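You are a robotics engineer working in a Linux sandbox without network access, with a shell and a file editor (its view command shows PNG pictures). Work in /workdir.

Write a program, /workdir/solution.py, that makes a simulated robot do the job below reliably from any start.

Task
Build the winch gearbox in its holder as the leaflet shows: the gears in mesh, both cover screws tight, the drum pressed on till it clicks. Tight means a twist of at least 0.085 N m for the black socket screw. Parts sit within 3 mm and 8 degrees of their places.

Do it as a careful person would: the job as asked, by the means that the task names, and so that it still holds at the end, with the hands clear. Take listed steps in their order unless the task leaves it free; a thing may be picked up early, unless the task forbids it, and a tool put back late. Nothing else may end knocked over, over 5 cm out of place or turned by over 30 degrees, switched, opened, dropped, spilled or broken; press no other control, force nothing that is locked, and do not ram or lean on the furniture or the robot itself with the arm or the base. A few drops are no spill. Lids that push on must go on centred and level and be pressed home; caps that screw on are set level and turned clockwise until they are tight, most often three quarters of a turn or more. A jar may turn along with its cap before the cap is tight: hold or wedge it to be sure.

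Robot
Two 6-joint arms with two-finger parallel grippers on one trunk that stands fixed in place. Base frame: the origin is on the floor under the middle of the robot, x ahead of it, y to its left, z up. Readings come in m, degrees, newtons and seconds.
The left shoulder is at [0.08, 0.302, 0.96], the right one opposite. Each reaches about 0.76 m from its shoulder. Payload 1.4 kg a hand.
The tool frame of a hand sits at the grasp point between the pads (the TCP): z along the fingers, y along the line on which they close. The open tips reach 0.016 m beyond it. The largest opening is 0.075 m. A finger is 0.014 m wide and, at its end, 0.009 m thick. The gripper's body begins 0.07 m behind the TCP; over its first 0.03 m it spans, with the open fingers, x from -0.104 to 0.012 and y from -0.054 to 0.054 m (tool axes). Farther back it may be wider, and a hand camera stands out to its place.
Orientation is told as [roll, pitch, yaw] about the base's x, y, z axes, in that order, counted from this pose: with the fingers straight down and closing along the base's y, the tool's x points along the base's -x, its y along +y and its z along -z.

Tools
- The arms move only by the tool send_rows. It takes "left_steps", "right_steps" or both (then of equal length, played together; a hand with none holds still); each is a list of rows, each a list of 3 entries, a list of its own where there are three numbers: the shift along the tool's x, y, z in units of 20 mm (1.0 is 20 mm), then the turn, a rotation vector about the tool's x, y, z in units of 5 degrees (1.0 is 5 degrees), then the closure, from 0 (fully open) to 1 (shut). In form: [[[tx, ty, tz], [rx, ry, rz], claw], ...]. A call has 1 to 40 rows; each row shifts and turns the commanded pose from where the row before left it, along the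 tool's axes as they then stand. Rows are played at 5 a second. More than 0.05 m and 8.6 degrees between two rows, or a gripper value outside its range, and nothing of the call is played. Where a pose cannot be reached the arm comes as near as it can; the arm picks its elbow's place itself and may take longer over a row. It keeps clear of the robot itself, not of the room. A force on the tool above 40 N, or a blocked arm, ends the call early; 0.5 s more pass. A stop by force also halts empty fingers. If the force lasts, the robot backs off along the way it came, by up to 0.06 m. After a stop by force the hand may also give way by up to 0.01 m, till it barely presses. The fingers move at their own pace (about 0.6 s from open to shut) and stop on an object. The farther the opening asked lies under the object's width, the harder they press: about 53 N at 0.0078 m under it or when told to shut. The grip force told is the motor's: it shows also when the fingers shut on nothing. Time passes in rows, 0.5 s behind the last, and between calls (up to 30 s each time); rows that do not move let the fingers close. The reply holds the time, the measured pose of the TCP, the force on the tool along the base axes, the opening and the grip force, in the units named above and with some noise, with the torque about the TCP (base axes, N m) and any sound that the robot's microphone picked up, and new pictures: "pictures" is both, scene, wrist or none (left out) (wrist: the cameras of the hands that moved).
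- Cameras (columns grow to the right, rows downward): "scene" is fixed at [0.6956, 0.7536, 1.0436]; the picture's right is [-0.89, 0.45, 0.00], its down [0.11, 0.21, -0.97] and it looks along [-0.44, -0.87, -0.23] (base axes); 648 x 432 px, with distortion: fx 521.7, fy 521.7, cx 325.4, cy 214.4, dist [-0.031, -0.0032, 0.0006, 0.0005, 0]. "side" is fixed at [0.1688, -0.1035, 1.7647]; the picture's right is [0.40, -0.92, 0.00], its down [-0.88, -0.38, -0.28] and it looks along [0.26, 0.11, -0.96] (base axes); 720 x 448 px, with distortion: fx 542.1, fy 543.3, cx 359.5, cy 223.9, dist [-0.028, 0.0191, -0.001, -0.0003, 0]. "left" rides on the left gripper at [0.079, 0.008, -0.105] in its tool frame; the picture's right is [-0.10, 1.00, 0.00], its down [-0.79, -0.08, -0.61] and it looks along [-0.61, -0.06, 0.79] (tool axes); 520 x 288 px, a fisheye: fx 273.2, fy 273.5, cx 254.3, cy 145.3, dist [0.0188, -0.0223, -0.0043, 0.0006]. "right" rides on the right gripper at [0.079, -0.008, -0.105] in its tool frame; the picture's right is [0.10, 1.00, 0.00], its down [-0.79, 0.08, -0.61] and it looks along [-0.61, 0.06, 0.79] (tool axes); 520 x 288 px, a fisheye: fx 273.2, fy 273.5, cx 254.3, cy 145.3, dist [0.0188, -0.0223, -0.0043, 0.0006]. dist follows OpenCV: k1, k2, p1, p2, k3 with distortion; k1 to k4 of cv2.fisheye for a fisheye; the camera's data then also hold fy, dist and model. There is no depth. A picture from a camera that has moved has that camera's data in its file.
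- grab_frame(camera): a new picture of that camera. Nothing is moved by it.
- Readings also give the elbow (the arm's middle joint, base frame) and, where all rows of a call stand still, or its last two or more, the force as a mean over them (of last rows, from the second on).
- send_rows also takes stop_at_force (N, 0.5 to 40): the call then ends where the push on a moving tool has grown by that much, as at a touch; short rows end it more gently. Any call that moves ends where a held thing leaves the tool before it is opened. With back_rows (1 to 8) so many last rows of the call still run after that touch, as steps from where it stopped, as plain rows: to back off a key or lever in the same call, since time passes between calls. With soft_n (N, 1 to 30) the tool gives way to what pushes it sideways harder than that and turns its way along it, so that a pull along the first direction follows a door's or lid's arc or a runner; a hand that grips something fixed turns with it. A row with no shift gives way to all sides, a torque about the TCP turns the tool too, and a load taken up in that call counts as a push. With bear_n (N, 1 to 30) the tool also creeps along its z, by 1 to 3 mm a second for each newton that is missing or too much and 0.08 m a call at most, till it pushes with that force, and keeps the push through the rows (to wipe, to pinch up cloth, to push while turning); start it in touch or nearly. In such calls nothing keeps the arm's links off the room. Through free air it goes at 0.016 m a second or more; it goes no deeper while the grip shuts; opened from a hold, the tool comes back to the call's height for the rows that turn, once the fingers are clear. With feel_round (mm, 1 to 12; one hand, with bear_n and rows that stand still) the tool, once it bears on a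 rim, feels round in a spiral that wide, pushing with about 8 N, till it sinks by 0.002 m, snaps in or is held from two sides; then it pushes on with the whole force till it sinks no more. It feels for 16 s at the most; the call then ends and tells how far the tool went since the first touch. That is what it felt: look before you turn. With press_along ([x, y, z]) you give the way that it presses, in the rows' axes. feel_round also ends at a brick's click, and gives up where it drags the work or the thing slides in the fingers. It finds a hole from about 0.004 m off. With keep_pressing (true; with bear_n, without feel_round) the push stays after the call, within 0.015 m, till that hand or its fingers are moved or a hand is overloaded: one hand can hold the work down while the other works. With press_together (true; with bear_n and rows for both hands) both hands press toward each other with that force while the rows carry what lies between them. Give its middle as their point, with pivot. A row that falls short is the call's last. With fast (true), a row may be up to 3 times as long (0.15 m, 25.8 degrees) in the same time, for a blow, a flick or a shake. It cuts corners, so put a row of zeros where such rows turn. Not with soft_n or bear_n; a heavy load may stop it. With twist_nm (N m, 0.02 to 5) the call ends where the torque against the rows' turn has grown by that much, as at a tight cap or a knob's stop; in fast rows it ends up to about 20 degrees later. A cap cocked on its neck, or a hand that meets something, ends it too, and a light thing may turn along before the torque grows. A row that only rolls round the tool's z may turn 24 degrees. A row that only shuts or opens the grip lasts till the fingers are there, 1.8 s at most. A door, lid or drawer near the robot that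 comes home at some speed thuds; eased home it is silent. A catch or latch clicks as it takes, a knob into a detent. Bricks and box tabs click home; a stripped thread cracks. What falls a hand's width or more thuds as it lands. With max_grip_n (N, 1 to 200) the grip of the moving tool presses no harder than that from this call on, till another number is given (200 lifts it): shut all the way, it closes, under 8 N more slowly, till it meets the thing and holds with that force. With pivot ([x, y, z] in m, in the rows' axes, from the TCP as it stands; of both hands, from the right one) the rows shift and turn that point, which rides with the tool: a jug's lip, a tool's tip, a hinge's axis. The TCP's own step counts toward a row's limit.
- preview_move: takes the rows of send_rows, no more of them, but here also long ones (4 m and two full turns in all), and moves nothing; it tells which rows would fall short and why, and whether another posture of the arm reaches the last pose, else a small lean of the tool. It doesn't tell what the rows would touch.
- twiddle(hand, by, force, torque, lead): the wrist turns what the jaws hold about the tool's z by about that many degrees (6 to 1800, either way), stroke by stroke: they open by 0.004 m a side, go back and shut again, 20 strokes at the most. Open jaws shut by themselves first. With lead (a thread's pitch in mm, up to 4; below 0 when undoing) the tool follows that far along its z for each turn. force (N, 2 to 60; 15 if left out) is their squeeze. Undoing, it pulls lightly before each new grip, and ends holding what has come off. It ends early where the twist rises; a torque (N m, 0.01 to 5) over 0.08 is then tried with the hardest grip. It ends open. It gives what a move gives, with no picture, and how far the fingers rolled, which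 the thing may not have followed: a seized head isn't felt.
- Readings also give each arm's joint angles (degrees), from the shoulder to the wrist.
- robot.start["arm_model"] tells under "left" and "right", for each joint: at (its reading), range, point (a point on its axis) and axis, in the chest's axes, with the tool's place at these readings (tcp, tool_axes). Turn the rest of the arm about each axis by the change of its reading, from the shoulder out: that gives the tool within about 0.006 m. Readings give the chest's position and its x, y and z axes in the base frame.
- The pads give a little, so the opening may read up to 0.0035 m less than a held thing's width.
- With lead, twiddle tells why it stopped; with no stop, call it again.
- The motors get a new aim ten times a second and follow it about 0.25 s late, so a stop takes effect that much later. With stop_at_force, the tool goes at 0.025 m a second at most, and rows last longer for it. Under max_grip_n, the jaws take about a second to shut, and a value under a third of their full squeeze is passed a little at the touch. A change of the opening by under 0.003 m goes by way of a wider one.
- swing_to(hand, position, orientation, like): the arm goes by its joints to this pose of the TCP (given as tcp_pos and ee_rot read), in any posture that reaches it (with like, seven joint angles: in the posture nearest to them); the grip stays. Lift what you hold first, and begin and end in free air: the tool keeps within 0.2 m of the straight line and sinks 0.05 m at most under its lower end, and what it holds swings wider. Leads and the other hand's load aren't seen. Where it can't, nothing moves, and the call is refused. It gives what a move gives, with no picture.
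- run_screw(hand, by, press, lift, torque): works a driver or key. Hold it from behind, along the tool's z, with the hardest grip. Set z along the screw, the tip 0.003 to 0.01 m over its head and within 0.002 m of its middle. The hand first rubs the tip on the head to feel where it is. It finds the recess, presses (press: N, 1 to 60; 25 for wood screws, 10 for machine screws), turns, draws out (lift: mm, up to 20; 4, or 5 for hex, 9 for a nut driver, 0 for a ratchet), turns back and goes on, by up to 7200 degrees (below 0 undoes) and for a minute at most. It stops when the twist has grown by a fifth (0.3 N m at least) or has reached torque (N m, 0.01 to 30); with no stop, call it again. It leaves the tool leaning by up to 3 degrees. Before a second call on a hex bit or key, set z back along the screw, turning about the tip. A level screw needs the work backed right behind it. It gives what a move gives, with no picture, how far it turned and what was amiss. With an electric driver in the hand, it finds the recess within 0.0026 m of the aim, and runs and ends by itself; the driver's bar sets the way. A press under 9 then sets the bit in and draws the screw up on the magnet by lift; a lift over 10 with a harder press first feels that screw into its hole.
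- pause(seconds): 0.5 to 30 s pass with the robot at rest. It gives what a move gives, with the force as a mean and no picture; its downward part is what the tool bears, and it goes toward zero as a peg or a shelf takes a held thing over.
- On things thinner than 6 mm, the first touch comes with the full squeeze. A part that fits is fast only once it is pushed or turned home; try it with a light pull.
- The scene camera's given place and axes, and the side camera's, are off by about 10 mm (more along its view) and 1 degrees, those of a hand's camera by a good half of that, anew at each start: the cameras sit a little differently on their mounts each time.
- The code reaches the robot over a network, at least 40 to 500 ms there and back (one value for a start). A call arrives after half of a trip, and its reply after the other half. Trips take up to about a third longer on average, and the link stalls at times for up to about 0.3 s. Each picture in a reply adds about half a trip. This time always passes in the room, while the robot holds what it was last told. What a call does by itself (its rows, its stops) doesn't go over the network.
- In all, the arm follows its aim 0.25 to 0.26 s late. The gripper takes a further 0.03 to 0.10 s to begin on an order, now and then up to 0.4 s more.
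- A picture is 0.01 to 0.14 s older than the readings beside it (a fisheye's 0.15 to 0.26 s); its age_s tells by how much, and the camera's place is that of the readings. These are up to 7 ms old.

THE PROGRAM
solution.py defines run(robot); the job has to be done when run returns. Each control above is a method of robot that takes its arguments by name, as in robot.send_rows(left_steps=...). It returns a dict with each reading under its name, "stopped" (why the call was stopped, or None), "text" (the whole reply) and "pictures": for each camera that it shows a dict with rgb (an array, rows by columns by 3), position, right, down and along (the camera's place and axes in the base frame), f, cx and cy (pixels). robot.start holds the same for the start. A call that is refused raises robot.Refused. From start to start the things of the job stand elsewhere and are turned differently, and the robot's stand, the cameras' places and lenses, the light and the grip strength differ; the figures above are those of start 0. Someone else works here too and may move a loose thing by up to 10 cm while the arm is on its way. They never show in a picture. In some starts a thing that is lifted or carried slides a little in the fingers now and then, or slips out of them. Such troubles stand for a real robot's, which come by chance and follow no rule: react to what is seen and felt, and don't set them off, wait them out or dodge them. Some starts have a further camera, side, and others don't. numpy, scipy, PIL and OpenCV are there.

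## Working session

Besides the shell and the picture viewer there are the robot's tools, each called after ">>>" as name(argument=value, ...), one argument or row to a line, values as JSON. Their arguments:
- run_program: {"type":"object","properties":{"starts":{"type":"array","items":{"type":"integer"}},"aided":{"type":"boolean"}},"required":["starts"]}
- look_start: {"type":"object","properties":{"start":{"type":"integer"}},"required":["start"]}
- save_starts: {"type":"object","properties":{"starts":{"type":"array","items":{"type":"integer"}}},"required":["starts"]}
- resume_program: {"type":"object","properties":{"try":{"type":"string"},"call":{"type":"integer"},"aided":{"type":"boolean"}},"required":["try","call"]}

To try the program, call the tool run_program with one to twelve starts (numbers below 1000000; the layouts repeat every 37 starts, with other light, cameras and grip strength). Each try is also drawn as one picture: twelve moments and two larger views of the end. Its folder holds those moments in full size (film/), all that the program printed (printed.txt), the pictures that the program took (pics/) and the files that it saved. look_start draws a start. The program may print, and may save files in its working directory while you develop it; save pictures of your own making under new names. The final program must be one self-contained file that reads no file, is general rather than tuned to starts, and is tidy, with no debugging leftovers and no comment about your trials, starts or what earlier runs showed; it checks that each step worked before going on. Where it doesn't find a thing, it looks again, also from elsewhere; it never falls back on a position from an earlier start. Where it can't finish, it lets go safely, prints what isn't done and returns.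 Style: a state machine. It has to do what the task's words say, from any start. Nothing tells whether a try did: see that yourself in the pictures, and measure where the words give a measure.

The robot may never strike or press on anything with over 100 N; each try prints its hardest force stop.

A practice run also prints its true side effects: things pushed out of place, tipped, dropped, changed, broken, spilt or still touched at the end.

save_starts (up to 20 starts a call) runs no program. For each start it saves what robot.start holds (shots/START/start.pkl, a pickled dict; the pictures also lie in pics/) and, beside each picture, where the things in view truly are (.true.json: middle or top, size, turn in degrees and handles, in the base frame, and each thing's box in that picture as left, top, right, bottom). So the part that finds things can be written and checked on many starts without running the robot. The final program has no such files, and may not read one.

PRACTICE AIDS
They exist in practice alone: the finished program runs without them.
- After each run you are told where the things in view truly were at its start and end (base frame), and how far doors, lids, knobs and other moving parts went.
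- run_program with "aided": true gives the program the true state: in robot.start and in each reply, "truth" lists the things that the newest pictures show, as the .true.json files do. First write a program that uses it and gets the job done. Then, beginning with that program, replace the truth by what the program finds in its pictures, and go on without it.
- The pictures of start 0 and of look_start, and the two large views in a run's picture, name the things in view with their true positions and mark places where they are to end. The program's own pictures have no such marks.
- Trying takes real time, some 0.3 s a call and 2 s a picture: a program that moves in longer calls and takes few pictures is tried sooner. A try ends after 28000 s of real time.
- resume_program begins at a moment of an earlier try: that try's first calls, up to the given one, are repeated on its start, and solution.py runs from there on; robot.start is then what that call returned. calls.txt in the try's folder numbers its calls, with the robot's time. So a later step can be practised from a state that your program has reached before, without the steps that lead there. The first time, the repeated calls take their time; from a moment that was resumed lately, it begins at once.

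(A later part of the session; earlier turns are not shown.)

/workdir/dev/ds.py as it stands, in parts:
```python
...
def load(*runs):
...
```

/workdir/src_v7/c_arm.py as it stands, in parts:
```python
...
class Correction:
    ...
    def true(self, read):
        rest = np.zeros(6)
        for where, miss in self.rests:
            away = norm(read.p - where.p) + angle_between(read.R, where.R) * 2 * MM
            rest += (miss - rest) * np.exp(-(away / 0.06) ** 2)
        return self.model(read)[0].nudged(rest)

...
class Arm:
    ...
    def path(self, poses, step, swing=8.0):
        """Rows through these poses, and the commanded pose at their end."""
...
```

```bash
cd /workdir && cat src/f_bench.py
```

```text
# --------------------------------------------------------------------------
# Finding what is on the table
# --------------------------------------------------------------------------

WOOD = ('beech', 'table', 'bronze')
DARK = ('black', 'grey')
STEEL = ('grey', 'white', 'black', 'glass')
COLOURS_OF = {'bush': ('bronze',), 'short shaft': STEEL, 'long shaft': STEEL, 'spacer': DARK,
              'orange gear': ('orange',), 'pinion': ('white',), 'blue gear': ('blue',),
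              'cover': ('glass',), 'screw': DARK, 'drum': ('red',)}
CELL = 2 * MM
CELLS = np.stack(np.meshgrid(*(c + (np.arange(n // 2) + 0.5) * CELL for c, n in zip(Relief.CORNER, Relief.SIZE)),
                             [0.0], indexing='ij'), -1)[:, :, 0]


def cell_of(points):
    return tuple(np.clip(((points[..., :2] - Relief.CORNER) / CELL).astype(int), 0, np.array(CELLS.shape[:2]) - 1).T)


class Thing:
    """A part of the gearbox, and where it is."""

    def __init__(self, kind, pose):
        self.kind, self.pose = kind, pose
        self.examined = False       # whether it has been measured from two sides where it is
        self.turned = 0.0           # the degrees by which a screw has been turned in its hole

    @property
    def shape(self):
        return SHAPES[self.kind]

    def solids(self):
        return [self.pose @ solid for solid in self.shape.solids()]

    @property
    def middle(self):
        return self.pose @ at((0, 0), self.shape.height / 2)

    @property
    def underside(self):
        return (self.pose @ self.shape.skin())[:, 2].min()

    @property
    def lean(self):
        return np.degrees(np.arccos(np.clip(self.pose.R[2, 2], -1, 1)))

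    @property
    def upright(self):
        return self.lean < 8

    def on_level(self, z):
        return Thing(self.kind, self.pose.shifted(UP * (z - self.underside)))

    def rested(self, z=TABLE):
        """Itself as it will lie when it is let go on a level face."""
        lean = min(LEANS[self.kind], key=lambda lean: abs(lean - self.lean))
        x, y, _ = self.pose.R[:, 2]
        return laid(self.kind, self.middle, np.degrees(np.arctan2(-y, -x)) if lean else self.pose.yaw, lean).on_level(z)

    def reverse(self):
        """Takes its other end for its foot."""
        self.pose = self.pose @ Pose([0, 0, self.shape.height], turn([np.pi, 0, 0]))

    def likeness(self, shot):
        return likeness(shot, self.solids(), COLOURS_OF[self.kind])


def laid(kind, middle, yaw, lean):
    """A thing whose foot is swung from under its middle toward the heading yaw."""
    R = spin(yaw) @ turn([0, -np.radians(lean), 0])
    return Thing(kind, Pose(middle - R[:, 2] * SHAPES[kind].height / 2, R))


def bearings(kind, middle, leans):
    """A thing of this kind in all the ways in which it could lie with these leans."""
    return [laid(kind, middle, yaw, lean) for lean in leans for yaw in range(0, 360, 30 if lean % 180 else 360)]


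def likeness(shot, solids, colours):
    """How well a silhouette agrees with the pixels of these colours, from 0 to 1.

    Also gives how many of its pixels are in view, their share, and how far the colours lie off it.
    """
    corners = shot.project(np.concatenate(solids))
    low = np.maximum(corners.min(0) - 8, 0).astype(int)
    high = np.minimum(corners.max(0) + 9, shot.hidden.shape[::-1]).astype(int)
    if (high - low < 12).any():
        return 0.0, 0, 0, np.zeros(2)
    crop = np.s_[low[1]:high[1], low[0]:high[0]]
    whole = shot.paint(solids)[crop]
    inside = whole & ~shot.hidden[crop]
    own = shot.coloured(colours, crop) & grown(whole, 4)
    if inside.sum() < 0.25 * whole.sum() or not (own & inside).any():
        return 0.0, 0, 0, np.zeros(2)
    found = own | (inside & shot.coloured(STEEL, crop))
    offset = np.mean(np.nonzero(found), 1) - np.mean(np.nonzero(inside), 1)
    score = (found & inside).sum() / (found | inside).sum() * min(1, 1.6 * own[inside].mean())
    return score, inside.sum(), inside.sum() / whole.sum(), offset[::-1]


def agreement(shots, solids, colours):
    """The likeness in the two best of the pictures that show the solids large enough."""
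    scores = [score * min(1, pixels / 60) for score, pixels, *_ in (likeness(s, solids, colours) for s in shots)]
    return np.mean(sorted(scores)[-2:])


def centred(shot, thing):
    """The thing, shifted on its level till it lies on its colour in the picture."""
    for _ in range(3):
        middle = thing.middle
        way = shot.on_level(shot.project(middle) + thing.likeness(shot)[3], middle[2]) - middle
        thing = Thing(thing.kind, thing.pose.shifted(way))
    return thing


def shaft_fit(shot, pose, doubt):
    """A shaft's pose in the block, the share of its edges found, and that of a long one's upper end."""
    pose, share = align(shot, above(SHAPES['short shaft'], BLOCK_TOP - HOLE_FLOOR + 2 * MM), pose,
                        freedom((0.7, 0.7, 0), (doubt, doubt, 0)), 1.5)
    upper = above(SHAPES['long shaft'], SHAPES['short shaft'].height + 3 * MM)
    return pose, share, align(shot, upper, pose, freedom((0.3, 0.3, 0)))[1]


def shaft_top(shot, upright):
    """How far the top of a shaft in its bush leans from the pose upright, and the share of its edges found."""
    lever = upright.p[2] - TABLE - FLOOR
    leans = np.array([[1, 0, 0, 0, -lever, 0], [0, 1, 0, lever, 0, 0]]) * np.radians(1.8)
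    pose, share = align(shot, above(Round([(3, -22, 0)]), -21 * MM), upright,
                        leans.T @ leans + freedom((0.3, 0.3, 0), (0.3, 0.3, 0)), 2.2)
    return at(pose.p - upright.p, 0), share


def match(shots, thing):
    """How well a thing agrees with all of these pictures."""
    scores = [score * np.sqrt(share) for score, _, share, _ in (thing.likeness(shot) for shot in shots)]
    return sum(scores) / (len(shots) + 0.3) - max(0, TABLE - thing.underside) / 0.02


def climb(shots, thing, free):
    """The pose near the thing's that agrees best with the pictures; if free, also in height and lean."""
    def moved(terms):
        return laid(thing.kind, terms[:3], *terms[3:])

    terms = np.r_[thing.middle, thing.pose.yaw, thing.lean]
    steps = np.diag([MM, MM, MM * free, 5 * (free or thing.lean % 179 > 1), 5 * free])
    score = match(shots, thing)
    for scale in (3, 3, 1.5, 1.5, 0.7, 0.7, 0.3):
        for step in [way * step * scale for step in steps[steps.any(1)] for way in (1, -1)]:
            while (better := match(shots, moved(terms + step))) > score:
                score, terms = better, terms + step
    yaw, lean = terms[3], wrap(terms[4])
    return laid(thing.kind, terms[:3], yaw + 180 * (lean < 0), abs(lean))


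def edge_share(shots, thing):
    """The share of its edges that the nearest pictures show."""
    return np.mean([align(shot, thing.shape.outline, centred(shot, thing).pose, freedom(shifts=(1, 1, 0)))[1]
                    for shot in nearest_views(shots, thing.middle[None])] or [0])


def top_view(shots, colours, z, farthest=0.5):
    """For each of CELLS, the share of the views that show these colours at that height; -1 if none."""
    votes, total = np.zeros((2,) + CELLS.shape[:2], np.float32)
    for shot in shots:
        way = CELLS + (UP * z - shot.pose.p)
        near = (norm(way) < farthest) & (way @ shot.pose.R[:, 2] > 0.5 * norm(way))
        uv = shot.project(way[near] + shot.pose.p)
        seen = shot.shows(uv)
        near[near] = seen
        u, v = np.rint(uv[seen]).astype(int).T
        weight = norm(way[near]) ** -3
        votes[near] += weight * shot.coloured(colours)[v, u]
        total[near] += weight
    return np.where(total > 0, votes / (total + 1e-9), -1)


def find_slab(view, half):
    """The level frame of the rectangle that stands out best in a top view, and how well."""
    reach = int((norm(half) + 0.012) / CELL)
    spots = np.dstack(np.meshgrid(*[np.arange(-reach, reach + 1) * CELL] * 2, indexing='ij'))
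    best = Pose([0, 0, TABLE]), 0.0
    for yaw in range(-90, 90, 3):
        beyond = (abs(spots @ spin(yaw)[:2, :2]) - half).max(2)
        inside, around = beyond < 0, (beyond > 0) & (beyond < 0.01)
        merit = cv2.filter2D(np.maximum(view, 0), -1, np.float32(inside / inside.sum() - around / around.sum()))
        if merit.max() > best[1]:
            best = Pose(at(CELLS[np.unravel_index(merit.argmax(), merit.shape)], TABLE), spin(yaw)), merit.max()
    return best


def nearest_views(shots, points):
    """The two pictures that show the points best."""
    rated = [(shot.shows(shot.project(points)).mean(), norm(shot.pose.p - points.mean(0)), shot) for shot in shots]
    return [shot for share, _, shot in sorted(rated, key=lambda r: r[1] / (r[0] ** 2 + 1e-6))[:2] if share > 0.5]


def fit_slab(shots, outline, pose, turns=(0, 180)):
    """The best fit of an outline near a rough pose, which may be the wrong way round."""
    fits = []
    for yaw in turns:
        fit, shares = Pose(pose.p, spin(yaw) @ pose.R), [0.0]
        for k, shot in enumerate(nearest_views(shots, pose @ outline(UP)[0])):
            fit, share = align(shot, outline, fit, freedom((0, 0, 2), (3, 3, 0)), 0 if k else 2.5)
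            shares.append(share)
        fits.append((fit, np.mean(shares[1:] or shares)))
    return max(fits, key=lambda fit: fit[1])


def find_case(shots):
    pose, merit = find_slab(top_view(shots, ('purple',), TABLE + FLOOR, 0.35), CASE_HALF)
    if merit < 0.3:
        return None
    pose, share = fit_slab(shots, case_outline, pose)
    filled = max(likeness(shot, [pose @ solid for solid in CASE_SOLIDS], ('purple',))[0] for shot in shots)
    return pose if share > 0.5 and filled > 0.8 else None


def covers(pose, half, point):
    return (abs((pose.inv() @ point)[:2]) < half).all()


class Bench:
    """The table as far as it is known: the case, the parts, and all that is in the way."""

    def __init__(self):
        self.case = self.block = self.rest = None
        self.loose, self.fitted = [], []
        self.leans = {}             # by their places: how far the tops of the fitted shafts stand aside
        self.ground = np.zeros(CELLS.shape[:2], np.uint8)
        self.mat = self.bare = np.zeros(CELLS.shape[:2], bool)

    def fixtures(self):
        groups = (self.case, CASE_SOLIDS + HOLDER), (self.block, [BLOCK, KEY_STEM, KEY_HANDLE]), (self.rest, REST_BARS)
        return [TRUNK] + [pose @ solid for pose, solids in groups if pose for solid in solids]

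    def relief(self, without=()):
        things = [thing for thing in self.loose + self.fitted if thing not in without]
        return Relief(self.ground, self.fixtures() + [solid for thing in things for solid in thing.solids()])

    def of_kind(self, kind):
        return [thing for thing in self.loose if thing.kind == kind]

    def at_place(self, place):
        """The fitted parts on the axis at this place of the case."""
        axis = self.case @ at((0, place), 0)
        return [thing for thing in self.fitted if norm((thing.pose.p - axis)[:2]) < 4 * MM]

    def with_moved(self, thing, there):
        """The bench as it would be with a loose thing at another place."""
        bench = copy.copy(self)
        bench.loose = [there if other is thing else other for other in self.loose]
        return bench

    def swap_names(self, thing, kind):
        """The thing has proved to be of this kind, so one that was taken for such is of its kind."""
        others = self.of_kind(kind)
        if others:
            others[0].kind, others[0].pose = thing.kind, Pose(at(others[0].middle, others[0].underside))
        thing.kind = kind
        self.loose.append(self.loose.pop(self.loose.index(thing)))

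    def find_again(self, shots, lost):
        """Looks for one thing in new pictures; whether it was found."""
        self.loose = [thing for thing in self.loose if thing is not lost]
        if lost.kind == 'cover':
            found = self.sight_cover(shots)
        else:
            found = lost.kind in SHAFTS and self.sightings(shots, [lost.kind]) or self.sight_fallen(shots, lost.kind)
        if found:
            lost.pose = found[0].pose
        self.loose.append(lost)
        return bool(found)

    def read(self, shots, wanted):
        """Takes in a round of pictures. wanted are the kinds of the parts that are not fitted yet."""
        self.read_ground(shots)
        self.read_block(shots)
        self.loose = self.sight_cover(shots) if 'cover' in wanted else []
        self.loose += self.sightings(shots, wanted)
        for kind in wanted:
            if kind != 'cover' and len(self.of_kind(kind)) < wanted.count(kind):
                self.loose += self.sight_fallen(shots, kind)

    def read_block(self, shots):
        """The block is found by the red key that stands at one of its ends."""
        key = find_slab(top_view(shots, ('red',), TABLE + KEY_HANDLE[:, 2].mean()), KEY_HANDLE.max(0)[:2] - (0, KEY_HOLE))[0]
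        guesses = [key @ Pose([0, 0, 0], spin(yaw + half)) @ Pose([0, -KEY_HOLE, 0])
                   for yaw in (-6, -3, 0, 3, 6) for half in (0, 180)]
        fits = [fit_slab(shots, block_outline, guess, (0,)) for guess in guesses + [self.block] if guess]
        pose, share = max(fits, key=lambda fit: fit[1] + agreement(shots, [fit[0] @ BLOCK], WOOD))
        if share > 0.25:
            self.block = pose

    def shafts_in_block(self, shots):
        """A rating for each length of shaft in each hole of the block that holds one."""
        for y in BLOCK_HOLES:
            pose = Pose(self.block @ at((0, y), HOLE_FLOOR))
            fits = [shaft_fit(shot, pose, 1) for shot in nearest_views(shots, pose.p[None] + UP * 0.04)]
            if fits and np.mean([fit[1] for fit in fits]) > 0.42:
                yield 1.5, Thing('short shaft', pose)
                yield 1.5 + np.mean([fit[2] for fit in fits]), Thing('long shaft', pose)

    def sight_cover(self, shots):
        """The cover, on its rest or flat on the table."""
        found = []
        for z in (REST_TOP, 0) if self.rest else (REST_TOP,):
            pose, merit = find_slab(top_view(shots, ('glass',), TABLE + z + 4 * MM), CASE_HALF)
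            if merit > 0.3:
                found.append(fit_slab(shots, SHAPES['cover'].outline, pose.shifted(UP * z)))
        if not found:
            return []
        pose = max(found, key=lambda fit: fit[1])[0]
        if pose.p[2] > TABLE + REST_TOP / 2:
            self.rest = pose.shifted(-UP * REST_TOP)
        return [Thing('cover', pose)]

    def read_ground(self, shots):
        """Maps the mat, the bare table, and the height of the large things that stand on it.

        Dark things count as boxes; white ones, like the leaflet, rise away from the robot.
        """
        teal, wood, dark, white = (top_view(shots, colours, MAT) for colours in
                                   (('mat',), ('table', 'beech'), DARK, ('white',)))
        _, patches, stats, _ = cv2.connectedComponentsWithStats(np.uint8(grown(grown(teal > 0.5, -2), 4)))
        if len(stats) < 2:
            raise Trouble('the cutting mat is not in view')
        self.mat = grown(patches == 1 + stats[1:, cv2.CC_STAT_AREA].argmax(), -2)
        self.bare = self.mat | (wood > 0.3)
        near, right = np.percentile(CELLS[self.bare][:, :2], 0.3, axis=0)
        other = (teal >= 0) & (teal + wood < 0.12) & (CELLS[..., 0] > near + 0.015) & (CELLS[..., 1] > right + 0.015)
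        boxes = grown(grown(other & (dark > 0.5), -9), 9)
        _, patches = cv2.connectedComponents(np.uint8(grown(grown(other & ~boxes, -7), 7)))
        slopes = (np.bincount(patches.ravel(), white.ravel() > 0.6) * CELL ** 2 > 0.003)[patches] & (patches > 0)
        depth = np.zeros(slopes.shape)
        for k in range(1, len(depth)):
            depth[k] = np.where(slopes[k] | ((teal[k] < 0) & (depth[k - 1] > 0)), depth[k - 1] + CELL, 0)
        heights = np.maximum(np.where(depth > 0, 1.45 * depth + 8 * MM, 0), grown(boxes, 13) * 0.08)
        self.ground = np.minimum(heights / MM, 255).astype(np.uint8)

    def may_stand_at(self, point):
        """Whether a part is to be expected with its foot at this point, on the table or on the cover."""
        if point[2] > TABLE:
            return any(covers(cover.pose, CASE_HALF + 4 * MM, point) for cover in self.of_kind('cover'))
        taken = [(cover.pose, CASE_HALF) for cover in self.of_kind('cover')] + [(self.case, HOLDER_HALF), (self.block, BLOCK_HALF)]
        return not any(pose and covers(pose, half, point) for pose, half in taken)

    def on_table(self, thing):
        """Whether the thing has bare table around it, or stands on the cover."""
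        around = ring(thing.shape.radius + 9 * MM, 0, 24, thing.middle)[0]
        return thing.pose.p[2] > TABLE + 5 * MM or self.bare[cell_of(around)].mean() > 0.45

    def blobs(self, shots, kind):
        """Places for a thing of this kind under the blobs of its colour, each with its nearest picture."""
        shape, found = SHAPES[kind], []
        floors = {TABLE} | {cover.pose.p[2] + cover.shape.height for cover in self.of_kind('cover')}
        for shot in shots:
            mask = grown(grown(shot.coloured(COLOURS_OF[kind]), 1), -1)
            _, _, stats, centres = cv2.connectedComponentsWithStats(np.uint8(mask))
            for z in floors:
                feet = shot.on_level(centres[1:], z + shape.height / 2) - UP * shape.height / 2
                away = norm(feet - shot.pose.p)
                size = stats[1:, cv2.CC_STAT_AREA] * (away / shot.focal[0]) ** 2
                size /= shape.radius * (1.8 * shape.radius + shape.height)
                for k in np.nonzero((away < 0.42) & (size > 0.25) & (size < 2.5))[0]:
                    thing = Thing(kind, Pose(at(feet[k], z)))
                    if self.may_stand_at(thing.pose.p) and self.on_table(thing):
                        found.append((away[k] / min(size[k], 0.7), thing, shot))
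        kept = []
        for _, thing, shot in sorted(found, key=lambda blob: blob[0]):
            if sum(norm(thing.pose.p - other.pose.p) < 6 * MM for other, _ in kept) < 2:
                kept.append((thing, shot))
        return kept

    def sightings(self, shots, wanted):
        """The likeliest places of the wanted parts as they are laid out, apart from the known things."""
        rated = list(self.shafts_in_block(shots)) if self.block else []
        for kind in sorted(set(wanted) - {'cover', *SHAFTS}):
            for thing, shot in self.blobs(shots, kind):
                for bearing in bearings(kind, thing.middle, LEANS[kind][:2 if kind == 'screw' else 1]):
                    guess = centred(shot, bearing.on_level(thing.pose.p[2]))
                    if guess.likeness(shot)[0] < 0.35:
                        continue
                    colour = agreement(shots, guess.solids(), COLOURS_OF[kind])
                    if colour > 0.3:
                        rated.append((edge_share(shots, guess) + 0.3 * colour - 0.05 * (not guess.upright), guess))
        found, wanted = [], list(wanted)
        for score, thing in sorted(rated, key=lambda pair: -pair[0]):
            apart = all(norm((thing.middle - other.middle)[:2]) > thing.shape.radius + other.shape.radius
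                        for other in found + self.loose if other.kind != 'cover')
            if score > 0.35 and apart and thing.kind in wanted:
                wanted.remove(thing.kind)
                found.append(thing)
        return found

    def without_known(self, shot):
        """The picture with the colours of what is known to be there hidden."""
        pale = ('grey', 'white', 'glass')
        groups = [(thing.solids(), pale if thing.kind == 'cover' else COLOURS_OF[thing.kind] + STEEL)
                  for thing in self.loose + self.fitted]
        for pose, solids, colours in ((self.case, HOLDER, STEEL), (self.block, [BLOCK], WOOD), (self.rest, REST_BARS, WOOD),
                                      (self.block, [KEY_STEM, KEY_HANDLE], STEEL + ('red',))):
            if pose:
                groups.append(([pose @ ((s[:, None] + s) / 2).reshape(-1, 3) for s in solids], colours))
        plain = copy.copy(shot)
        plain.labels = shot.labels
        for solids, colours in groups:
            plain.hidden = plain.hidden | grown(shot.paint(solids), 2) & shot.coloured(colours)
        return plain

    def spots_of(self, shots, kind):
        """Points over the table at which the pictures agree on a blob of this kind's colour."""
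        shape, spots = SHAPES[kind], []
        table = grown(grown(self.bare, 25), -25) & (self.ground == 0)
        masks = [grown(grown(shot.coloured(COLOURS_OF[kind]), -1), 1) for shot in shots]
        blurred = [cv2.GaussianBlur(np.float32(mask), (0, 0), 2.5) for mask in masks]
        for shot, mask in zip(shots, masks):
            _, _, stats, centres = cv2.connectedComponentsWithStats(np.uint8(mask))
            for area, centre in zip(stats[1:, cv2.CC_STAT_AREA], centres[1:]):
                points = shot.on_level(centre, TABLE + np.arange(3, 60, 2) * MM)
                away = norm(points[0] - shot.pose.p)
                size = area * (away / shot.focal[0]) ** 2 / (shape.radius * (1.8 * shape.radius + shape.height))
                if away < 0.42 and 0.2 < size < 3 and table[cell_of(points[0])]:
                    support = sum(sample(image, view.project(points)[None])[0] * view.shows(view.project(points))
                                  for view, image in zip(shots, blurred)) - 3 * (points[:, 2] - TABLE)
                    spots.append((support.max() * min(size, 0.7), points[support.argmax()]))
        kept = []
        for _, spot in sorted(spots, key=lambda spot: -spot[0]):
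            if all(norm(spot - other) > 6 * MM for other in kept):
                kept.append(spot)
        return kept[:8]

    def sight_fallen(self, shots, kind):
        """A part that may lie anywhere and in any way, in a list; that is empty if none is in view."""
        relief, rated = self.relief(), []
        shots = [self.without_known(shot) for shot in shots]
        for spot in self.spots_of(shots, kind):
            views = sorted((shot for shot in shots if shot.shows(shot.project(spot))
                            and relief.seen(shot.pose.p, spot[None] + UP * 3 * MM)),
                           key=lambda shot: norm(shot.pose.p - spot))[:3]
            guesses = []
            for z in {TABLE, relief.under(spot, 1)} if views else ():
                for lean in LEANS[kind]:
                    starts = [centred(views[0], thing.on_level(z)) for thing in bearings(kind, spot, [lean])]
                    guesses.append(climb(views, max(starts, key=lambda thing: match(views, thing)), False))
            rated += [(match(views, thing) + edge_share(views, thing) - 0.04 * (not thing.upright), thing) for thing in guesses]
            if len(views) > 1:
                starts = bearings(kind, spot, LEANS[kind])
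                thing = climb(views, max(starts, key=lambda thing: match(views, thing)), True)
                if relief.under(thing.pose @ thing.shape.skin(), 2).max() > max(thing.underside, TABLE) + 3 * MM:
                    rated.append((match(views, thing) + edge_share(views, thing) - 0.12, thing))
        return [thing for score, thing in sorted(rated, key=lambda pair: -pair[0])[:1] if score > 0.7]
```

```bash
cd /workdir && cat dev/jobdev.py ex/e23.py; cat lg.sh; W=170 ./lg.sh 038_start65 0 400 | head -70
```

```text
# ---- logging wrappers ----
def _truth(kind, p):
    c = [t for t in REC.truth or [] if all(w in t['name'] for w in kind.split())]
    t = min(c, key=lambda t: norm(np.array(t['centre']) - p)) if c else None
    return t and (t['centre'], t['tilt'], t['yaw'])
def _sounds(r): return ' | '.join(l for l in r['text'].split('\n') if not any(k in l for k in ('left_', 'right_', 'chest', 't: ', 'joints allow', 'stopped in')))
def _state(name):
    f = getattr(Job, name)
    def g(self):
        L('==', name, self.todo[0].kind if self.todo else '')
        try: nxt = f(self)
        except Trouble as e: L('!! TROUBLE', e); raise
        if name == 'choose' and self.plan and self.todo:
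            p = self.plan; L('   plan', p.thing.kind, mm(p.thing.pose.p), p.arm.hand, p.angles, mm(p.opening), 'goal', mm(p.goal.p), round((p.goal @ p.held().inv()).yaw), 'step' if p.step else 'ASIDE', p.merit, 'BLIND' * bool(p.blind), 'tilt', round((p.goal @ p.held().inv()).tilt))
        if name in ('search', 'examine'):
            t = self.thing; L('   found', t.kind, mm(t.middle), round(t.pose.yaw), round(t.lean), _truth(t.kind, t.middle), nxt.__name__)
        if name == 'survey':
            b = self.bench; L('   case', mm(b.case.p), b.case.yaw, 'block', b.block and mm(b.block.p), *[f'{t.kind}{"~" * int(not t.upright)} {np.round(t.pose.p * 1e3).astype(int)}' for t in b.loose])
        return nxt
    g.__name__ = name; setattr(Job, name, g)
STATES = 'orient survey search examine choose approach grip carry set_down thread seat feel inspect take_again reach_screw run_down tighten check_screw press recover put_aside finish'.split()
_measure = Job.measure
def _m(self, shot, outline, pose, cov, search=2.0):
    out, share = _measure(self, shot, outline, pose, cov, search); who = sys._getframe(1).f_code.co_name
    L('     ', who, mm(out.p), 'd', dm(out.minus(pose)), f'share {share:.2f}', '' if shot.located else 'UNLOCATED', _truth(self.thing.kind, out.p) or '' if who != 'see_case' else '')
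    if who != 'see_case':
        big = np.ptp(outline(UP)[0], axis=0).max() > .06; zoomed(shot, [(outline, out)], who, 165 if big else 70)
    return out, share
Job.measure = _m
_send = Arm.send
def _s(self, rows, aim, **k):
    if REC.t > CAP[0]: L('## CAP'); raise ValueError('cap')
    r = _send(self, rows, aim, **k); who = [sys._getframe(i).f_code.co_name for i in (1, 2, 3)]
    if who[0] == 'snap': return r
    p = (self.pose @ JOB.held).p if JOB.held else self.pose.p
    near = JOB.held and JOB.plan.step and JOB.bench.case.inv() @ p - [0, JOB.plan.step.place, 0]
    L('        ', who[2] if who[1] == 'sink' else '', who[1], who[0], len(rows), ('rel', mm(near)) if JOB.held and JOB.plan.step and norm(near[:2]) < .02 else mm(p), 'F', self.force.round(0), 'w', mm(self.width), 'STOP' * bool(r), ('T', self.value('wrist_torque')[2], round(self.pose.yaw)) if who[0] == 'twist' or who[1] == 'run_down' else '', _sounds(self.reply)[:300])
    return r
Arm.send = _s
_look = Arm.look
def _l(self, picture=None):
    fresh = picture is None
    if fresh: picture = self.snap(); was = self.pose
    s = _look(self, picture); who = sys._getframe(1).f_code.co_name
    if fresh:
        rel = JOB.held and JOB.plan.step and who == 'thread' and mm(JOB.bench.case.inv() @ JOB.part.p - [0, JOB.plan.step.place, 0])
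        L('      look', who, mm(self.pose.p - was.p), '' if s.located else 'UNLOCATED', rel if isinstance(rel, np.ndarray) else '')
    return s
Arm.look = _l
_sb = Job.see_block
def _sb1(self, shot):
    was = self.thing.pose.p; o = _sb(self, shot); L('      see_block', o, mm(self.thing.pose.p), mm(self.thing.pose.p - was), _truth(self.thing.kind, was)); return o
Job.see_block = _sb1
JOB = None; SKIP = (); _skips = [0]
def dev_main(robot):
    global JOB
    for n in STATES:
        if hasattr(Job, n): _state(n)
    JOB = Job(robot)
    if SKIP:
        f = Job.survey
        def survey(self):
            n = f(self); self.todo = [s for k, s in enumerate(LEAFLET) if k not in SKIP]; Job.survey = f; return n
        Job.survey = survey
    JOB.run()
def skip_failures(most=3):
    _recover = Job.recover
    def recover(self):
        nxt = _recover(self)
        if not self.held and self.troubles > most:
            L('## SKIP STEP'); self.arm.set_opening(.05); self.plan = None; self.troubles = self.plans = 0; self.todo.pop(0); _skips[0] += 1
            return self.choose if _skips[0] < 4 else self.finish
        return nxt
    Job.recover = recover
CAP = [1900]
_lk = Thing.likeness
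def _lk1(self, shot):
    o = _lk(self, shot)
    if sys._getframe(1).f_code.co_name in ('inspect', 'see_thing'): L('      likeness', o[0])
    return o
Thing.likeness = _lk1
_st = shaft_top
def shaft_top(shot, up):
    o = _st(shot, up); L('      shaft_top', mm(o[0]), o[1], _truth('steel shaft', up.p - UP * .025)); return o
CAP[0] = 2000
_done = Job.done
def _d(self):
    T = REC.truth or []; c = [t for t in T if 'gearbox case' in t['name']]
    for t in T if c else ():
        d = np.array(t['centre']) - c[0]['centre']
        if abs(d[0]) < .03 and abs(d[1]) < .07 and t['tilt'] > 20 and any(w in t['name'] for w in ('bush', 'shaft')):
            L('## BROKEN', t['name'], mm(d), t['tilt']); raise ValueError('broken')
    return _done(self)
Job.done = _d
#!/bin/bash
# lg.sh RUN from to : compact log
awk -v a=$2 -v b=$3 '$1>=a && $1<=b' /workdir/runs/$1/log.txt | sed -E 's/ +/ /g; s/\[ /[/g; s/\(.rel., array\(//; s/\)\)//; s/\.([] ,])/\1/g' | cut -d' ' -f2,4- | cut -c1-${W:-170}
0 == orient bush
1 go_toward move 26 [239.7 -430.8 950.7] F [-2 1 1] w 75.00 
3 go_toward move 17 [250.6 19.6 921.7] F [-1 0 2] w 75.10 
5 go_toward move 10 [328.9 59.1 880.1] F [0 -1 2] w 75.10 
6 == survey bush
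7 go_toward move 12 [170.1 161.9 878.8] F [0 1 2] w 75.10 
9 go_toward move 16 [290.2 158.7 870.9] F [-2 -0 1] w 75.10 
11 go_toward move 11 [410.5 211.4 880.8] F [0 -1 1] w 75.10 
13 go_toward move 16 [420.8 349.4 881.2] F [0 -1 1] w 75.10 
15 go_toward move 19 [370 418.5 869.3] F [0 -0 2] w 75.10 
17 go_toward move 21 [279.7 301.8 869.6] F [0 -1 1] w 75.10 
19 go_toward move 15 [179.4 349.2 879.2] F [2 -2 1] w 75.10 
21 go_toward move 10 [240.6 429.3 950.7] F [0 -0 1] w 75.10 
22 go_toward move 29 [173.2 37.6 880.2] F [1 0 1] w 75.00 
24 go_toward move 14 [291 40.2 871.6] F [-1 -1 1] w 75.00 
26 go_toward move 11 [409.5 -9.9 880.5] F [0 0 1] w 75.00 
28 go_toward move 15 [419.1 -150.9 881 ] F [0 0 1] w 75.00 
30 go_toward move 18 [369.4 -218.9 870.5] F [1 -0 2] w 75.00 
32 go_toward move 23 [280.3 -101.8 869.1] F [-1 0 1] w 75.00 
34 go_toward move 11 [179.4 -147.8 880.5] F [-1 -0 1] w 75.00 
35 case [280.3 100.1 740 ] -0.04 block [410.8 241 740 ] cover [427 -54 750] long shaft [411 258 748] short shaft [413 326 748] short shaft [412 292 748] bush [292 315 740
35 == choose bush
35 plan bush [291.7 315 740 ] left (0, 0, 0) 31.00 goal [280.3 138.1 748 ] -84 step 7.93 tilt 0
35 == approach bush
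36 go_toward move 27 [239.6 -429.9 948.7] F [1 -1 0] w 75.00 
37 go_toward move 14 [292.4 314.8 777.6] F [-1 -0 2] w 31.70 
38 look approach [-0.8 -0.5 -0.6] 
38 see_thing [292.2 314.3 740 ] d [0 0 0 0.5 -0.7 0 ] share 0.62 ([0.292, 0.314, 0.747], 0, 100.0)
38 likeness 0.78
38 == grip bush
39 descend move 2 [293.1 314 770.8] F [-0 -0 2] w 31.70 
40 look grip [0.1 0.4 -0.2] 
40 see_thing [292.1 314.3 740 ] d [0 0 0 -0.1 -0 0 ] share 0.61 ([0.292, 0.314, 0.747], 0, 100.0)
40 likeness 0.80
41 descend move 3 [293.5 314.6 764 ] F [-1 0 1] w 31.70 
42 close_on set_opening 2 [293.7 314.3 763.4] F [1 -0 2] w 15.40 
43 look close_on [-0.4 0.1 -0 ] 
43 close_on [292.1 314.4 740 ] d [0 -0 0 -0.1 0.1 0 ] share 0.55 ([0.292, 0.314, 0.747], 0, 100.0)
43 == carry bush
44 go_toward move 31 [-0.8, 0.1, 30.5] F [-2 -0 1] w 15.40 
45 look carry [-0.5 1.3 -0.6] 
45 see_case [280.1 100 740 ] d [-0 -0 0 -0.1 -0.1 0 ] share 0.74 
45 == thread bush
46 hover move 8 [-0.2, 1.7, 20.1] F [-0 -1 0] w 15.40 
47 look thread [-0.1 0.3 -0.2] [-0.3 2.2 19.8]
48 hover move 8 [0.3, 1 , 20.5] F [-1 -0 1] w 15.40 
49 look thread [0.1 -0.1 0.1] [0.5 1 20.5]
50 thread sink touch 13 [1.3, 0.6, 14.9] F [-1 -1 2] w 15.40 STOP 
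51 twist_in wiggle 8 [0.3, -0.4, 9.8] F [-3 2 1] w 15.40 
52 twist_in sink touch 6 [-0 , -0.2, 8.6] F [-0 -0 2] w 15.40 STOP 
52 == seat bush
53 let_go set_opening 2 [-0.3, 0.3, 8.6] F [1 -1 0] w 24.50 
53 == inspect bush
54 rise shift 8 [280.3 137.6 800.2] F [-1 -0 -2] w 24.50 
55 look inspect [0.2 0 -0.6] 
55 see_case [280.3 99.9 740 ] d [0 0 -0.1 0.2 -0.1 -0 ] share 0.82 
55 inspect [280.2 137.6 748.3] d [0.5 0.1 -0 0 -0.5 0.3] share 0.48 ([0.28, 0.138, 0.755], 0, 16.0)
55 likeness 0.08
55 == choose bush
55 plan bush [517.5 184.1 740 ] left (-12, 4, 0) 31.00 goal [280.3 77.9 748 ] 36 step 8.07 tilt 4
55 == approach bush
56 go_toward move 30 [517 182.5 779.5] F [2 -1 1] w 31.50 
57 look approach [-1.9 0.5 -0.8] 
57 see_thing [518.7 182.6 740 ] d [0 0 0 1.2 -1.5 0 ] share 0.69 ([0.519, 0.182, 0.747], 0, -142.0)
57 likeness 0.80
57 == grip bush
58 descend move 4 [519 181.8 772.8] F [0 0 1] w 31.50 
59 look grip [-0.2 0.1 -0.2] 
59 see_thing [518.7 182.5 740 ] d [0 0 0 0 -0 -0] share 0.65 ([0.519, 0.182, 0.747], 0, -142.0)
59 likeness 0.82
```

```bash
cd /workdir && ls runs/038_start65 runs/038_start65/pics | head -40; cat dev/t_plan.py; cat dev/ds.py
```

```text
runs/038_start65:
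calls.txt
film
film.png
log.pkl
log.txt
log00155.pkl
my_0038_0.png
my_0040_1.png
my_0043_2.png
my_0055_3.png
my_0057_4.png
my_0059_5.png
my_0062_6.png
my_0089_7.png
pics
printed.txt
solution.py

runs/038_start65/pics:
000_left.json
000_left.png
000_right.json
000_right.png
000_scene.json
000_scene.png
000_side.json
000_side.png
003_left.json
003_left.png
005_left.json
005_left.png
008_left.json
008_left.png
011_left.json
011_left.png
013_left.json
013_left.png
016_left.json
016_left.png
exec(open('/workdir/dev/truthbench.py').read())
import time
for s in map(int,sys.argv[1:]):
    B,T=full_bench(s); A=fake_arms(s); t0=time.time(); o=''
    for step in [q for q in LEAFLET if q.work=='fit']:
        for _ in range(2):
            th=B.of_kind(step.kind); p=best(plan_fitting(A,B,t,step) for t in th) or best(plan_staging(A,B,t,step) for t in th)
            if not p: o+=f' NONE({step.kind} {np.round(th[0].pose.p[:2],2)})'; B.loose.remove(th[0]); B.fitted.append(Thing(step.kind,B.case@Pose([0,step.place,step.seat]))); break
            if p.step:
                o+=f' {step.kind[:2]}{p.arm.hand[0].upper()}{p.angles[1]}'+'n'*int(p.opening-GRIPS[step.kind].width<.01); B.loose.remove(p.thing); B.fitted.append(Thing(step.kind,p.goal)); break
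            o+=f' [{p.arm.hand[0].upper()}{p.angles}]'; p.thing.pose=p.goal
    print(s,np.round(B.case.p[:2],2),f'{time.time()-t0:.0f}s',o,flush=True)
from lib import *
NAMES={'bush':'bush','short shaft':'short steel','long shaft':'long steel','spacer':'spacer','orange gear':'orange','pinion':'pinion','blue gear':'blue','cover':'gearbox cover','screw':'socket screw','drum':'drum','case':'gearbox case'}
def load(*runs):
    out=[]
    for run in runs:
        D=pickle.load(open(f'/workdir/v/ds_{run}.pkl','rb')); S=[]
        for d in D['shots']:
            s=Shot.__new__(Shot); s.__dict__=dict(d); s.rgb=d['rgb'].astype(np.float32); s.hidden=np.unpackbits(d['hidden']).reshape(288,520)>0; s.mat_colour=np.array([62.,104,92]); s.run=run
            for k in ('pose','tool','thing','held','case'): setattr(s,k,d[k] and Pose(*d[k]))
            s.step=d['step'] and Step(*(('fit',)+tuple(d['step']))[-5:]); S.append(s)
        c0=[np.array(t['centre'])-s.case.p for s in S for t in s.truth or [] if 'gearbox case' in t['name'] and s.case]
        shift=at(np.mean(c0[:12],0),0)
        for s in S: s.shift=shift
        out+=S
    return out
def true_of(s,kind,near):
    c=[t for t in s.truth or [] if NAMES[kind] in t['name']]
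    if not c: return None
    t=min(c,key=lambda t:norm(np.array(t['centre'])-s.shift-near))
    return np.array(t['centre'])-s.shift-UP*(SHAPES[kind].height/2), t['tilt']
def mm(v): return np.round(np.asarray(v)*1e3,1)
```

```bash
cd /workdir && grep -n "TROUBLE\|==\|   case\|plan " runs/038_start65/log.txt | sed -n 20,80p | cut -c1-420
```

```text
110:  89  220.8 == choose bush
111:  89  220.8 !! TROUBLE no way was found to take the bush
112:  89  220.8 == recover bush
113:  89  220.8 == survey bush
129: 118  305.3    case [280.1  99.7 740. ] -0.01 block [410.8 241.  740. ] cover [427 -53 750] long shaft [411 258 748] short shaft [413 326 748] short shaft [412 292 748] bush [479 398 740] blue gear [516  14 740] pinion [ 233 -104  740] spacer [352 106 740] drum [311 -52 740] screw [533 244 740] screw [501 -34 740]
130: 118  305.3 == choose bush
131: 118  305.3 !! TROUBLE no way was found to take the bush
132: 118  305.3 == recover bush
133: 118  305.3 == survey bush
149: 147  401.1    case [280.1  99.7 740. ] -0.01 block [410.8 241.1 740. ] cover [427 -53 750] long shaft [411 258 748] short shaft [413 326 748] short shaft [412 292 748] bush [479 398 740] spacer [352 106 740] drum [311 -52 740] pinion [ 233 -104  740] screw [534 244 740] blue gear [516  14 740] screw [501 -34 740]
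150: 147  401.1 == choose bush
151: 147  401.1 !! TROUBLE no way was found to take the bush
152: 147  401.1 == recover bush
153: 147  401.1 == survey bush
171: 178  499.4    case [280.1  99.7 740. ] -0.01 block [410.8 240.9 740. ] cover [427 -53 750] long shaft [411 258 748] short shaft [413 326 748] short shaft [412 292 748] blue gear [516  14 740] bush [478 398 740] pinion [ 231 -105  740] drum [311 -53 740] spacer [352 107 740] screw [534 245 740] screw [501 -34 740] orange gear [182 147 740]
172: 178  499.4 == choose bush
173: 178  499.4 !! TROUBLE no way was found to take the bush
174: 178  499.4 == recover bush
175: 178  499.4 == survey bush
191: 207  591.0    case [280.1  99.7 740. ] -0.01 block [410.8 241.1 740. ] cover [427 -53 750] long shaft [411 258 748] short shaft [413 326 748] short shaft [412 292 748] bush [479 398 740] drum [311 -53 740] screw [534 244 740] spacer [352 107 740] pinion [ 233 -104  740] blue gear [516  14 740] screw [501 -34 740] orange gear [182 144 740]
192: 207  591.0 == choose bush
193: 207  591.0 !! TROUBLE no way was found to take the bush
194: 207  591.0 == recover bush
195: 207  591.0 == survey bush
213: 238  691.5    case [280.1  99.7 740. ] -0.01 block [410.8 240.7 740. ] cover [427 -53 750] long shaft [411 258 748] short shaft [413 326 748] short shaft [412 292 748] blue gear [516  14 740] bush [479 398 740] drum [311 -55 740] screw [534 244 740] spacer [352 107 740] pinion [ 233 -104  740] screw [501 -34 740] orange gear [182 147 740]
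214: 238  691.5 == choose bush
215: 238  691.5 !! TROUBLE no way was found to take the bush
216: 238  691.5 == recover bush
217: 238  691.5 == survey bush
233: 267  789.8    case [280.1  99.7 740. ] -0.01 block [410.8 241.  740. ] cover [427 -53 750] long shaft [411 258 748] short shaft [413 326 748] short shaft [412 292 748] bush [479 399 740] blue gear [516  14 740] spacer [352 107 740] drum [311 -53 740] screw [533 244 740] pinion [ 233 -104  740] screw [501 -34 740] orange gear [181 145 740]
234: 267  789.8 == choose bush
235: 267  789.8 !! TROUBLE no way was found to take the bush
236: 267  789.8 == recover bush
237: 267  789.8 == survey bush
255: 298  887.7    case [280.1  99.7 740. ] -0.01 block [410.8 240.8 740. ] cover [427 -53 750] long shaft [411 258 748] short shaft [413 326 748] short shaft [412 292 748] blue gear [516  14 740] spacer [352 107 740] bush [478 397 740] screw [534 244 740] drum [311 -55 740] pinion [ 231 -105  740] screw [501 -34 740] orange gear [182 147 740]
256: 298  887.7 == choose bush
257: 298  887.7 !! TROUBLE no way was found to take the bush
258: 298  887.7 == finish bush
```

View /workdir/runs/038_start65/pics/000_side.png

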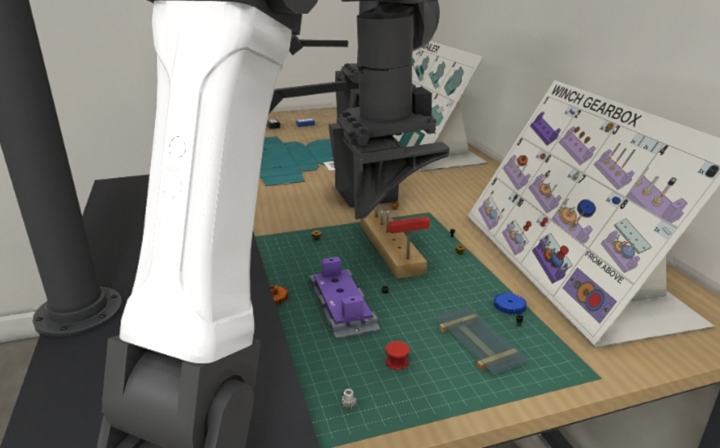

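```bash
cd /workdir && cat dev/replay.py dev/shots.py; cat dev/truthbench.py | head -50; python3 - <<'E'
import json
T=json.load(open('/workdir/shots/28/pics/000_side.true.json')) if __import__('os').path.exists('/workdir/shots/28/pics/000_side.true.json') else None
print(type(T))
for t in (T if isinstance(T,list) else T.get('things',T)):
    print(t['name'],t['centre'],t.get('size'),t.get('yaw'))
E
```

```text
import sys,os,pickle,numpy as np
run=sys.argv[1]; d=f'/workdir/runs/{run}'
import glob; LOG=[]
for name in sorted(glob.glob(d+'/log*.pkl')):
    f=open(name,'rb')
    while True:
        try: LOG.append(pickle.load(f))
        except EOFError: break
os.makedirs('/tmp/rp_'+run,exist_ok=True); os.chdir('/tmp/rp_'+run)
G={'__name__':'sol'}; exec(compile(open(d+'/solution.py').read(),'sol','exec'),G)
class R:
    class Refused(Exception): pass
    start=LOG[0][2]; i=0
    def __getattr__(s,n):
        def f(**k):
            s.i+=1; assert LOG[s.i][0]==n,(s.i,n); return LOG[s.i][2]
        return f
G['previews']=lambda r:None
r=R(); out=[]; look=G['Arm'].look; P=lambda p: p and (p.p.copy(),p.R.copy())
def lk(self,picture=None):
    s=look(self,picture); J=G['JOB']; who=[sys._getframe(i).f_code.co_name for i in (1,2,3)]
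    if picture is None:
        pl=J.plan
        out.append(dict(n=r.i,who=who,hand=self.hand,rgb=s.rgb.astype(np.uint8),focal=s.focal,centre=s.centre,dist=s.dist,pose=P(s.pose),tool=P(s.tool),hidden=np.packbits(s.hidden),located=s.located,width=self.width,
            truth=LOG[r.i][2].get('truth'),kind=J.thing and J.thing.kind,thing=J.thing and P(J.thing.pose),held=P(J.held),case=P(J.bench.case),step=pl and pl.step and tuple(pl.step),level=sys._getframe(1).f_locals.get('level')))
    return s
fa=G['Bench'].find_again; finds=[]
def fa2(self,shots,lost):
    T=lambda ts:[(t.kind,P(t.pose)) for t in ts if t is not lost]
    finds.append(dict(n=r.i,count=len(shots),kind=lost.kind,was=P(lost.pose),loose=T(self.loose),fitted=T(self.fitted),case=P(self.case),block=P(self.block),rest=P(self.rest),ground=self.ground,mat=self.mat,bare=self.bare))
    return fa(self,shots,lost)
G['Bench'].find_again=fa2
G['Arm'].look=lk; G['show']=lambda *a,**k:None
G['run'](r); pickle.dump(dict(shots=out,finds=finds,truth0=LOG[0][2].get('truth')),open(f'/workdir/v/ds_{run}.pkl','wb')); print(run,len(out),r.i,len(LOG))
import sys; sys.path.insert(0,'/workdir/dev')
from ds import *
ims=[]
for a in sys.argv[1:]:
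    run,ns=a.split(':'); S=load(run)
    for n in map(int,ns.split(',')):
        s=[s for s in S if s.n==n][0]; P=[]
        if s.thing is not None:
            p=s.tool@s.held if s.held is not None else s.thing; P.append((p@SHAPES[s.kind].outline(p.inv()@s.pose.p)[0][::2],(255,255,0)))
        im=overlay(s,P,1.15); cv2.putText(im,f'{run[9:]} {n} {s.who[0]} {s.kind} {"" if s.located else "UNLOC"}',(2,14),0,.5,(255,255,255)); ims.append(im)
sv('/workdir/v/a.png',tile(ims,3))
exec(open('/workdir/dev/survey.py').read())
WANT=[s.kind for s in LEAFLET]
def truth_bench(s):
    T=layout(s); B=Bench(); B.mat[:]=True
    for t in T:
        n=t['name']; c=np.array(t['centre']); k=KINDS.get(n)
        if 'case' in n: B.case=Pose(at(c,TABLE),spin(t['yaw']+90))
        elif 'parts block' in n: B.block=Pose(at(c,TABLE),spin(t['yaw']+90))
        elif 'gearbox cover' in n: B.rest=Pose(at(c,TABLE),spin(t['yaw']+90)); B.loose.append(Thing('cover',B.rest.shifted(UP*REST_TOP)))
        elif k: B.loose.append(Thing(k,Pose(at(c,TABLE+HOLE_FLOOR if 'shaft' in k else .756 if c[2]>.76 else TABLE))))
        elif 'feeder' in n and 'size' in t:
            m=(abs((CELLS-at(c,0))@spin(t['yaw']))[...,:2]<np.array(t['size'][:2])/2+.015).all(-1); B.ground[m]=80
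    return B,T
def fake_arms(s):
    r=Fake(); r.start=pickle.load(open(f'/workdir/shots/{s}/start.pkl','rb')); A=[Arm(r,h) for h in HANDS]
    for a in A: a.mount=a.nominal
    return A
def full_bench(s):
    B,T=truth_bench(s)
    if B.case is None:
        p=pickle.load(open(f'/workdir/shots/{s}/start.pkl','rb'))['pictures']['scene']; r,g,b=p['rgb'].astype(float).transpose(2,0,1)
        m=grown(grown((b>1.45*g)&(r>1.1*g)&(b>1.15*r),-1),1); _,_,st,c=cv2.connectedComponentsWithStats(np.uint8(m)); best_=None
        for k in np.argsort(-st[1:,4])+1:
            d=np.array(p['along'])+np.array(p['right'])*(c[k][0]-p['cx'])/p['f']+np.array(p['down'])*(c[k][1]-p['cy'])/p['f']; q=p['position']+d*(.762-p['position'][2])/d[2]
            if .25<q[0]<.52 and abs(q[1])<.16: break
        B.case=Pose(at(q,TABLE))
    sh=sorted(B.of_kind('short shaft'),key=lambda t:norm(t.pose.p-B.of_kind('long shaft')[0].pose.p)); u=unit(sh[1].pose.p-B.of_kind('long shaft')[0].pose.p)
    B.block=Pose(at(sh[1].pose.p-u*.085,TABLE),spin(np.degrees(np.arctan2(-u[0],u[1]))))
    d=CELLS-B.case.p; B.mat=(d[...,0]>-.11)&(d[...,0]<.25)&(abs(d[...,1])<.25)
    return B,T
<class 'dict'>
bronze bush [0.292, 0.314, 0.747] [0.017, 0.017, 0.014] 100.0
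short steel shaft [0.412, 0.325, 0.769] [0.006, 0.006, 0.043] -91.0
bronze bush [0.478, 0.398, 0.747] [0.017, 0.017, 0.014] -45.0
short steel shaft [0.412, 0.291, 0.769] [0.006, 0.006, 0.043] -91.0
bronze bush [0.519, 0.182, 0.747] [0.017, 0.017, 0.014] -142.0
long steel shaft [0.411, 0.257, 0.777] [0.006, 0.006, 0.058] -91.0
black spacer [0.352, 0.106, 0.744] [0.011, 0.011, 0.009] -109.0
orange double gear [0.183, 0.144, 0.749] [0.047, 0.048, 0.018] -86.0
white pinion [0.231, -0.104, 0.749] [0.018, 0.017, 0.018] -11.0
blue output gear [0.516, 0.014, 0.744] [0.047, 0.048, 0.009] -87.0
clear gearbox cover [0.427, -0.053, 0.753] [0.132, 0.054, 0.006] -82.0
black socket screw [0.534, 0.244, 0.748] [0.01, 0.01, 0.016] 172.0
black socket screw [0.501, -0.034, 0.748] [0.01, 0.01, 0.016] -123.0
red winch drum [0.311, -0.053, 0.751] [0.03, 0.03, 0.022] 97.0
red-handled hex key [0.408, 0.155, 0.789] [0.016, 0.068, 0.09] -91.0
drilled parts block [0.41, 0.241, 0.752] [0.208, 0.052, 0.024] -91.0
```

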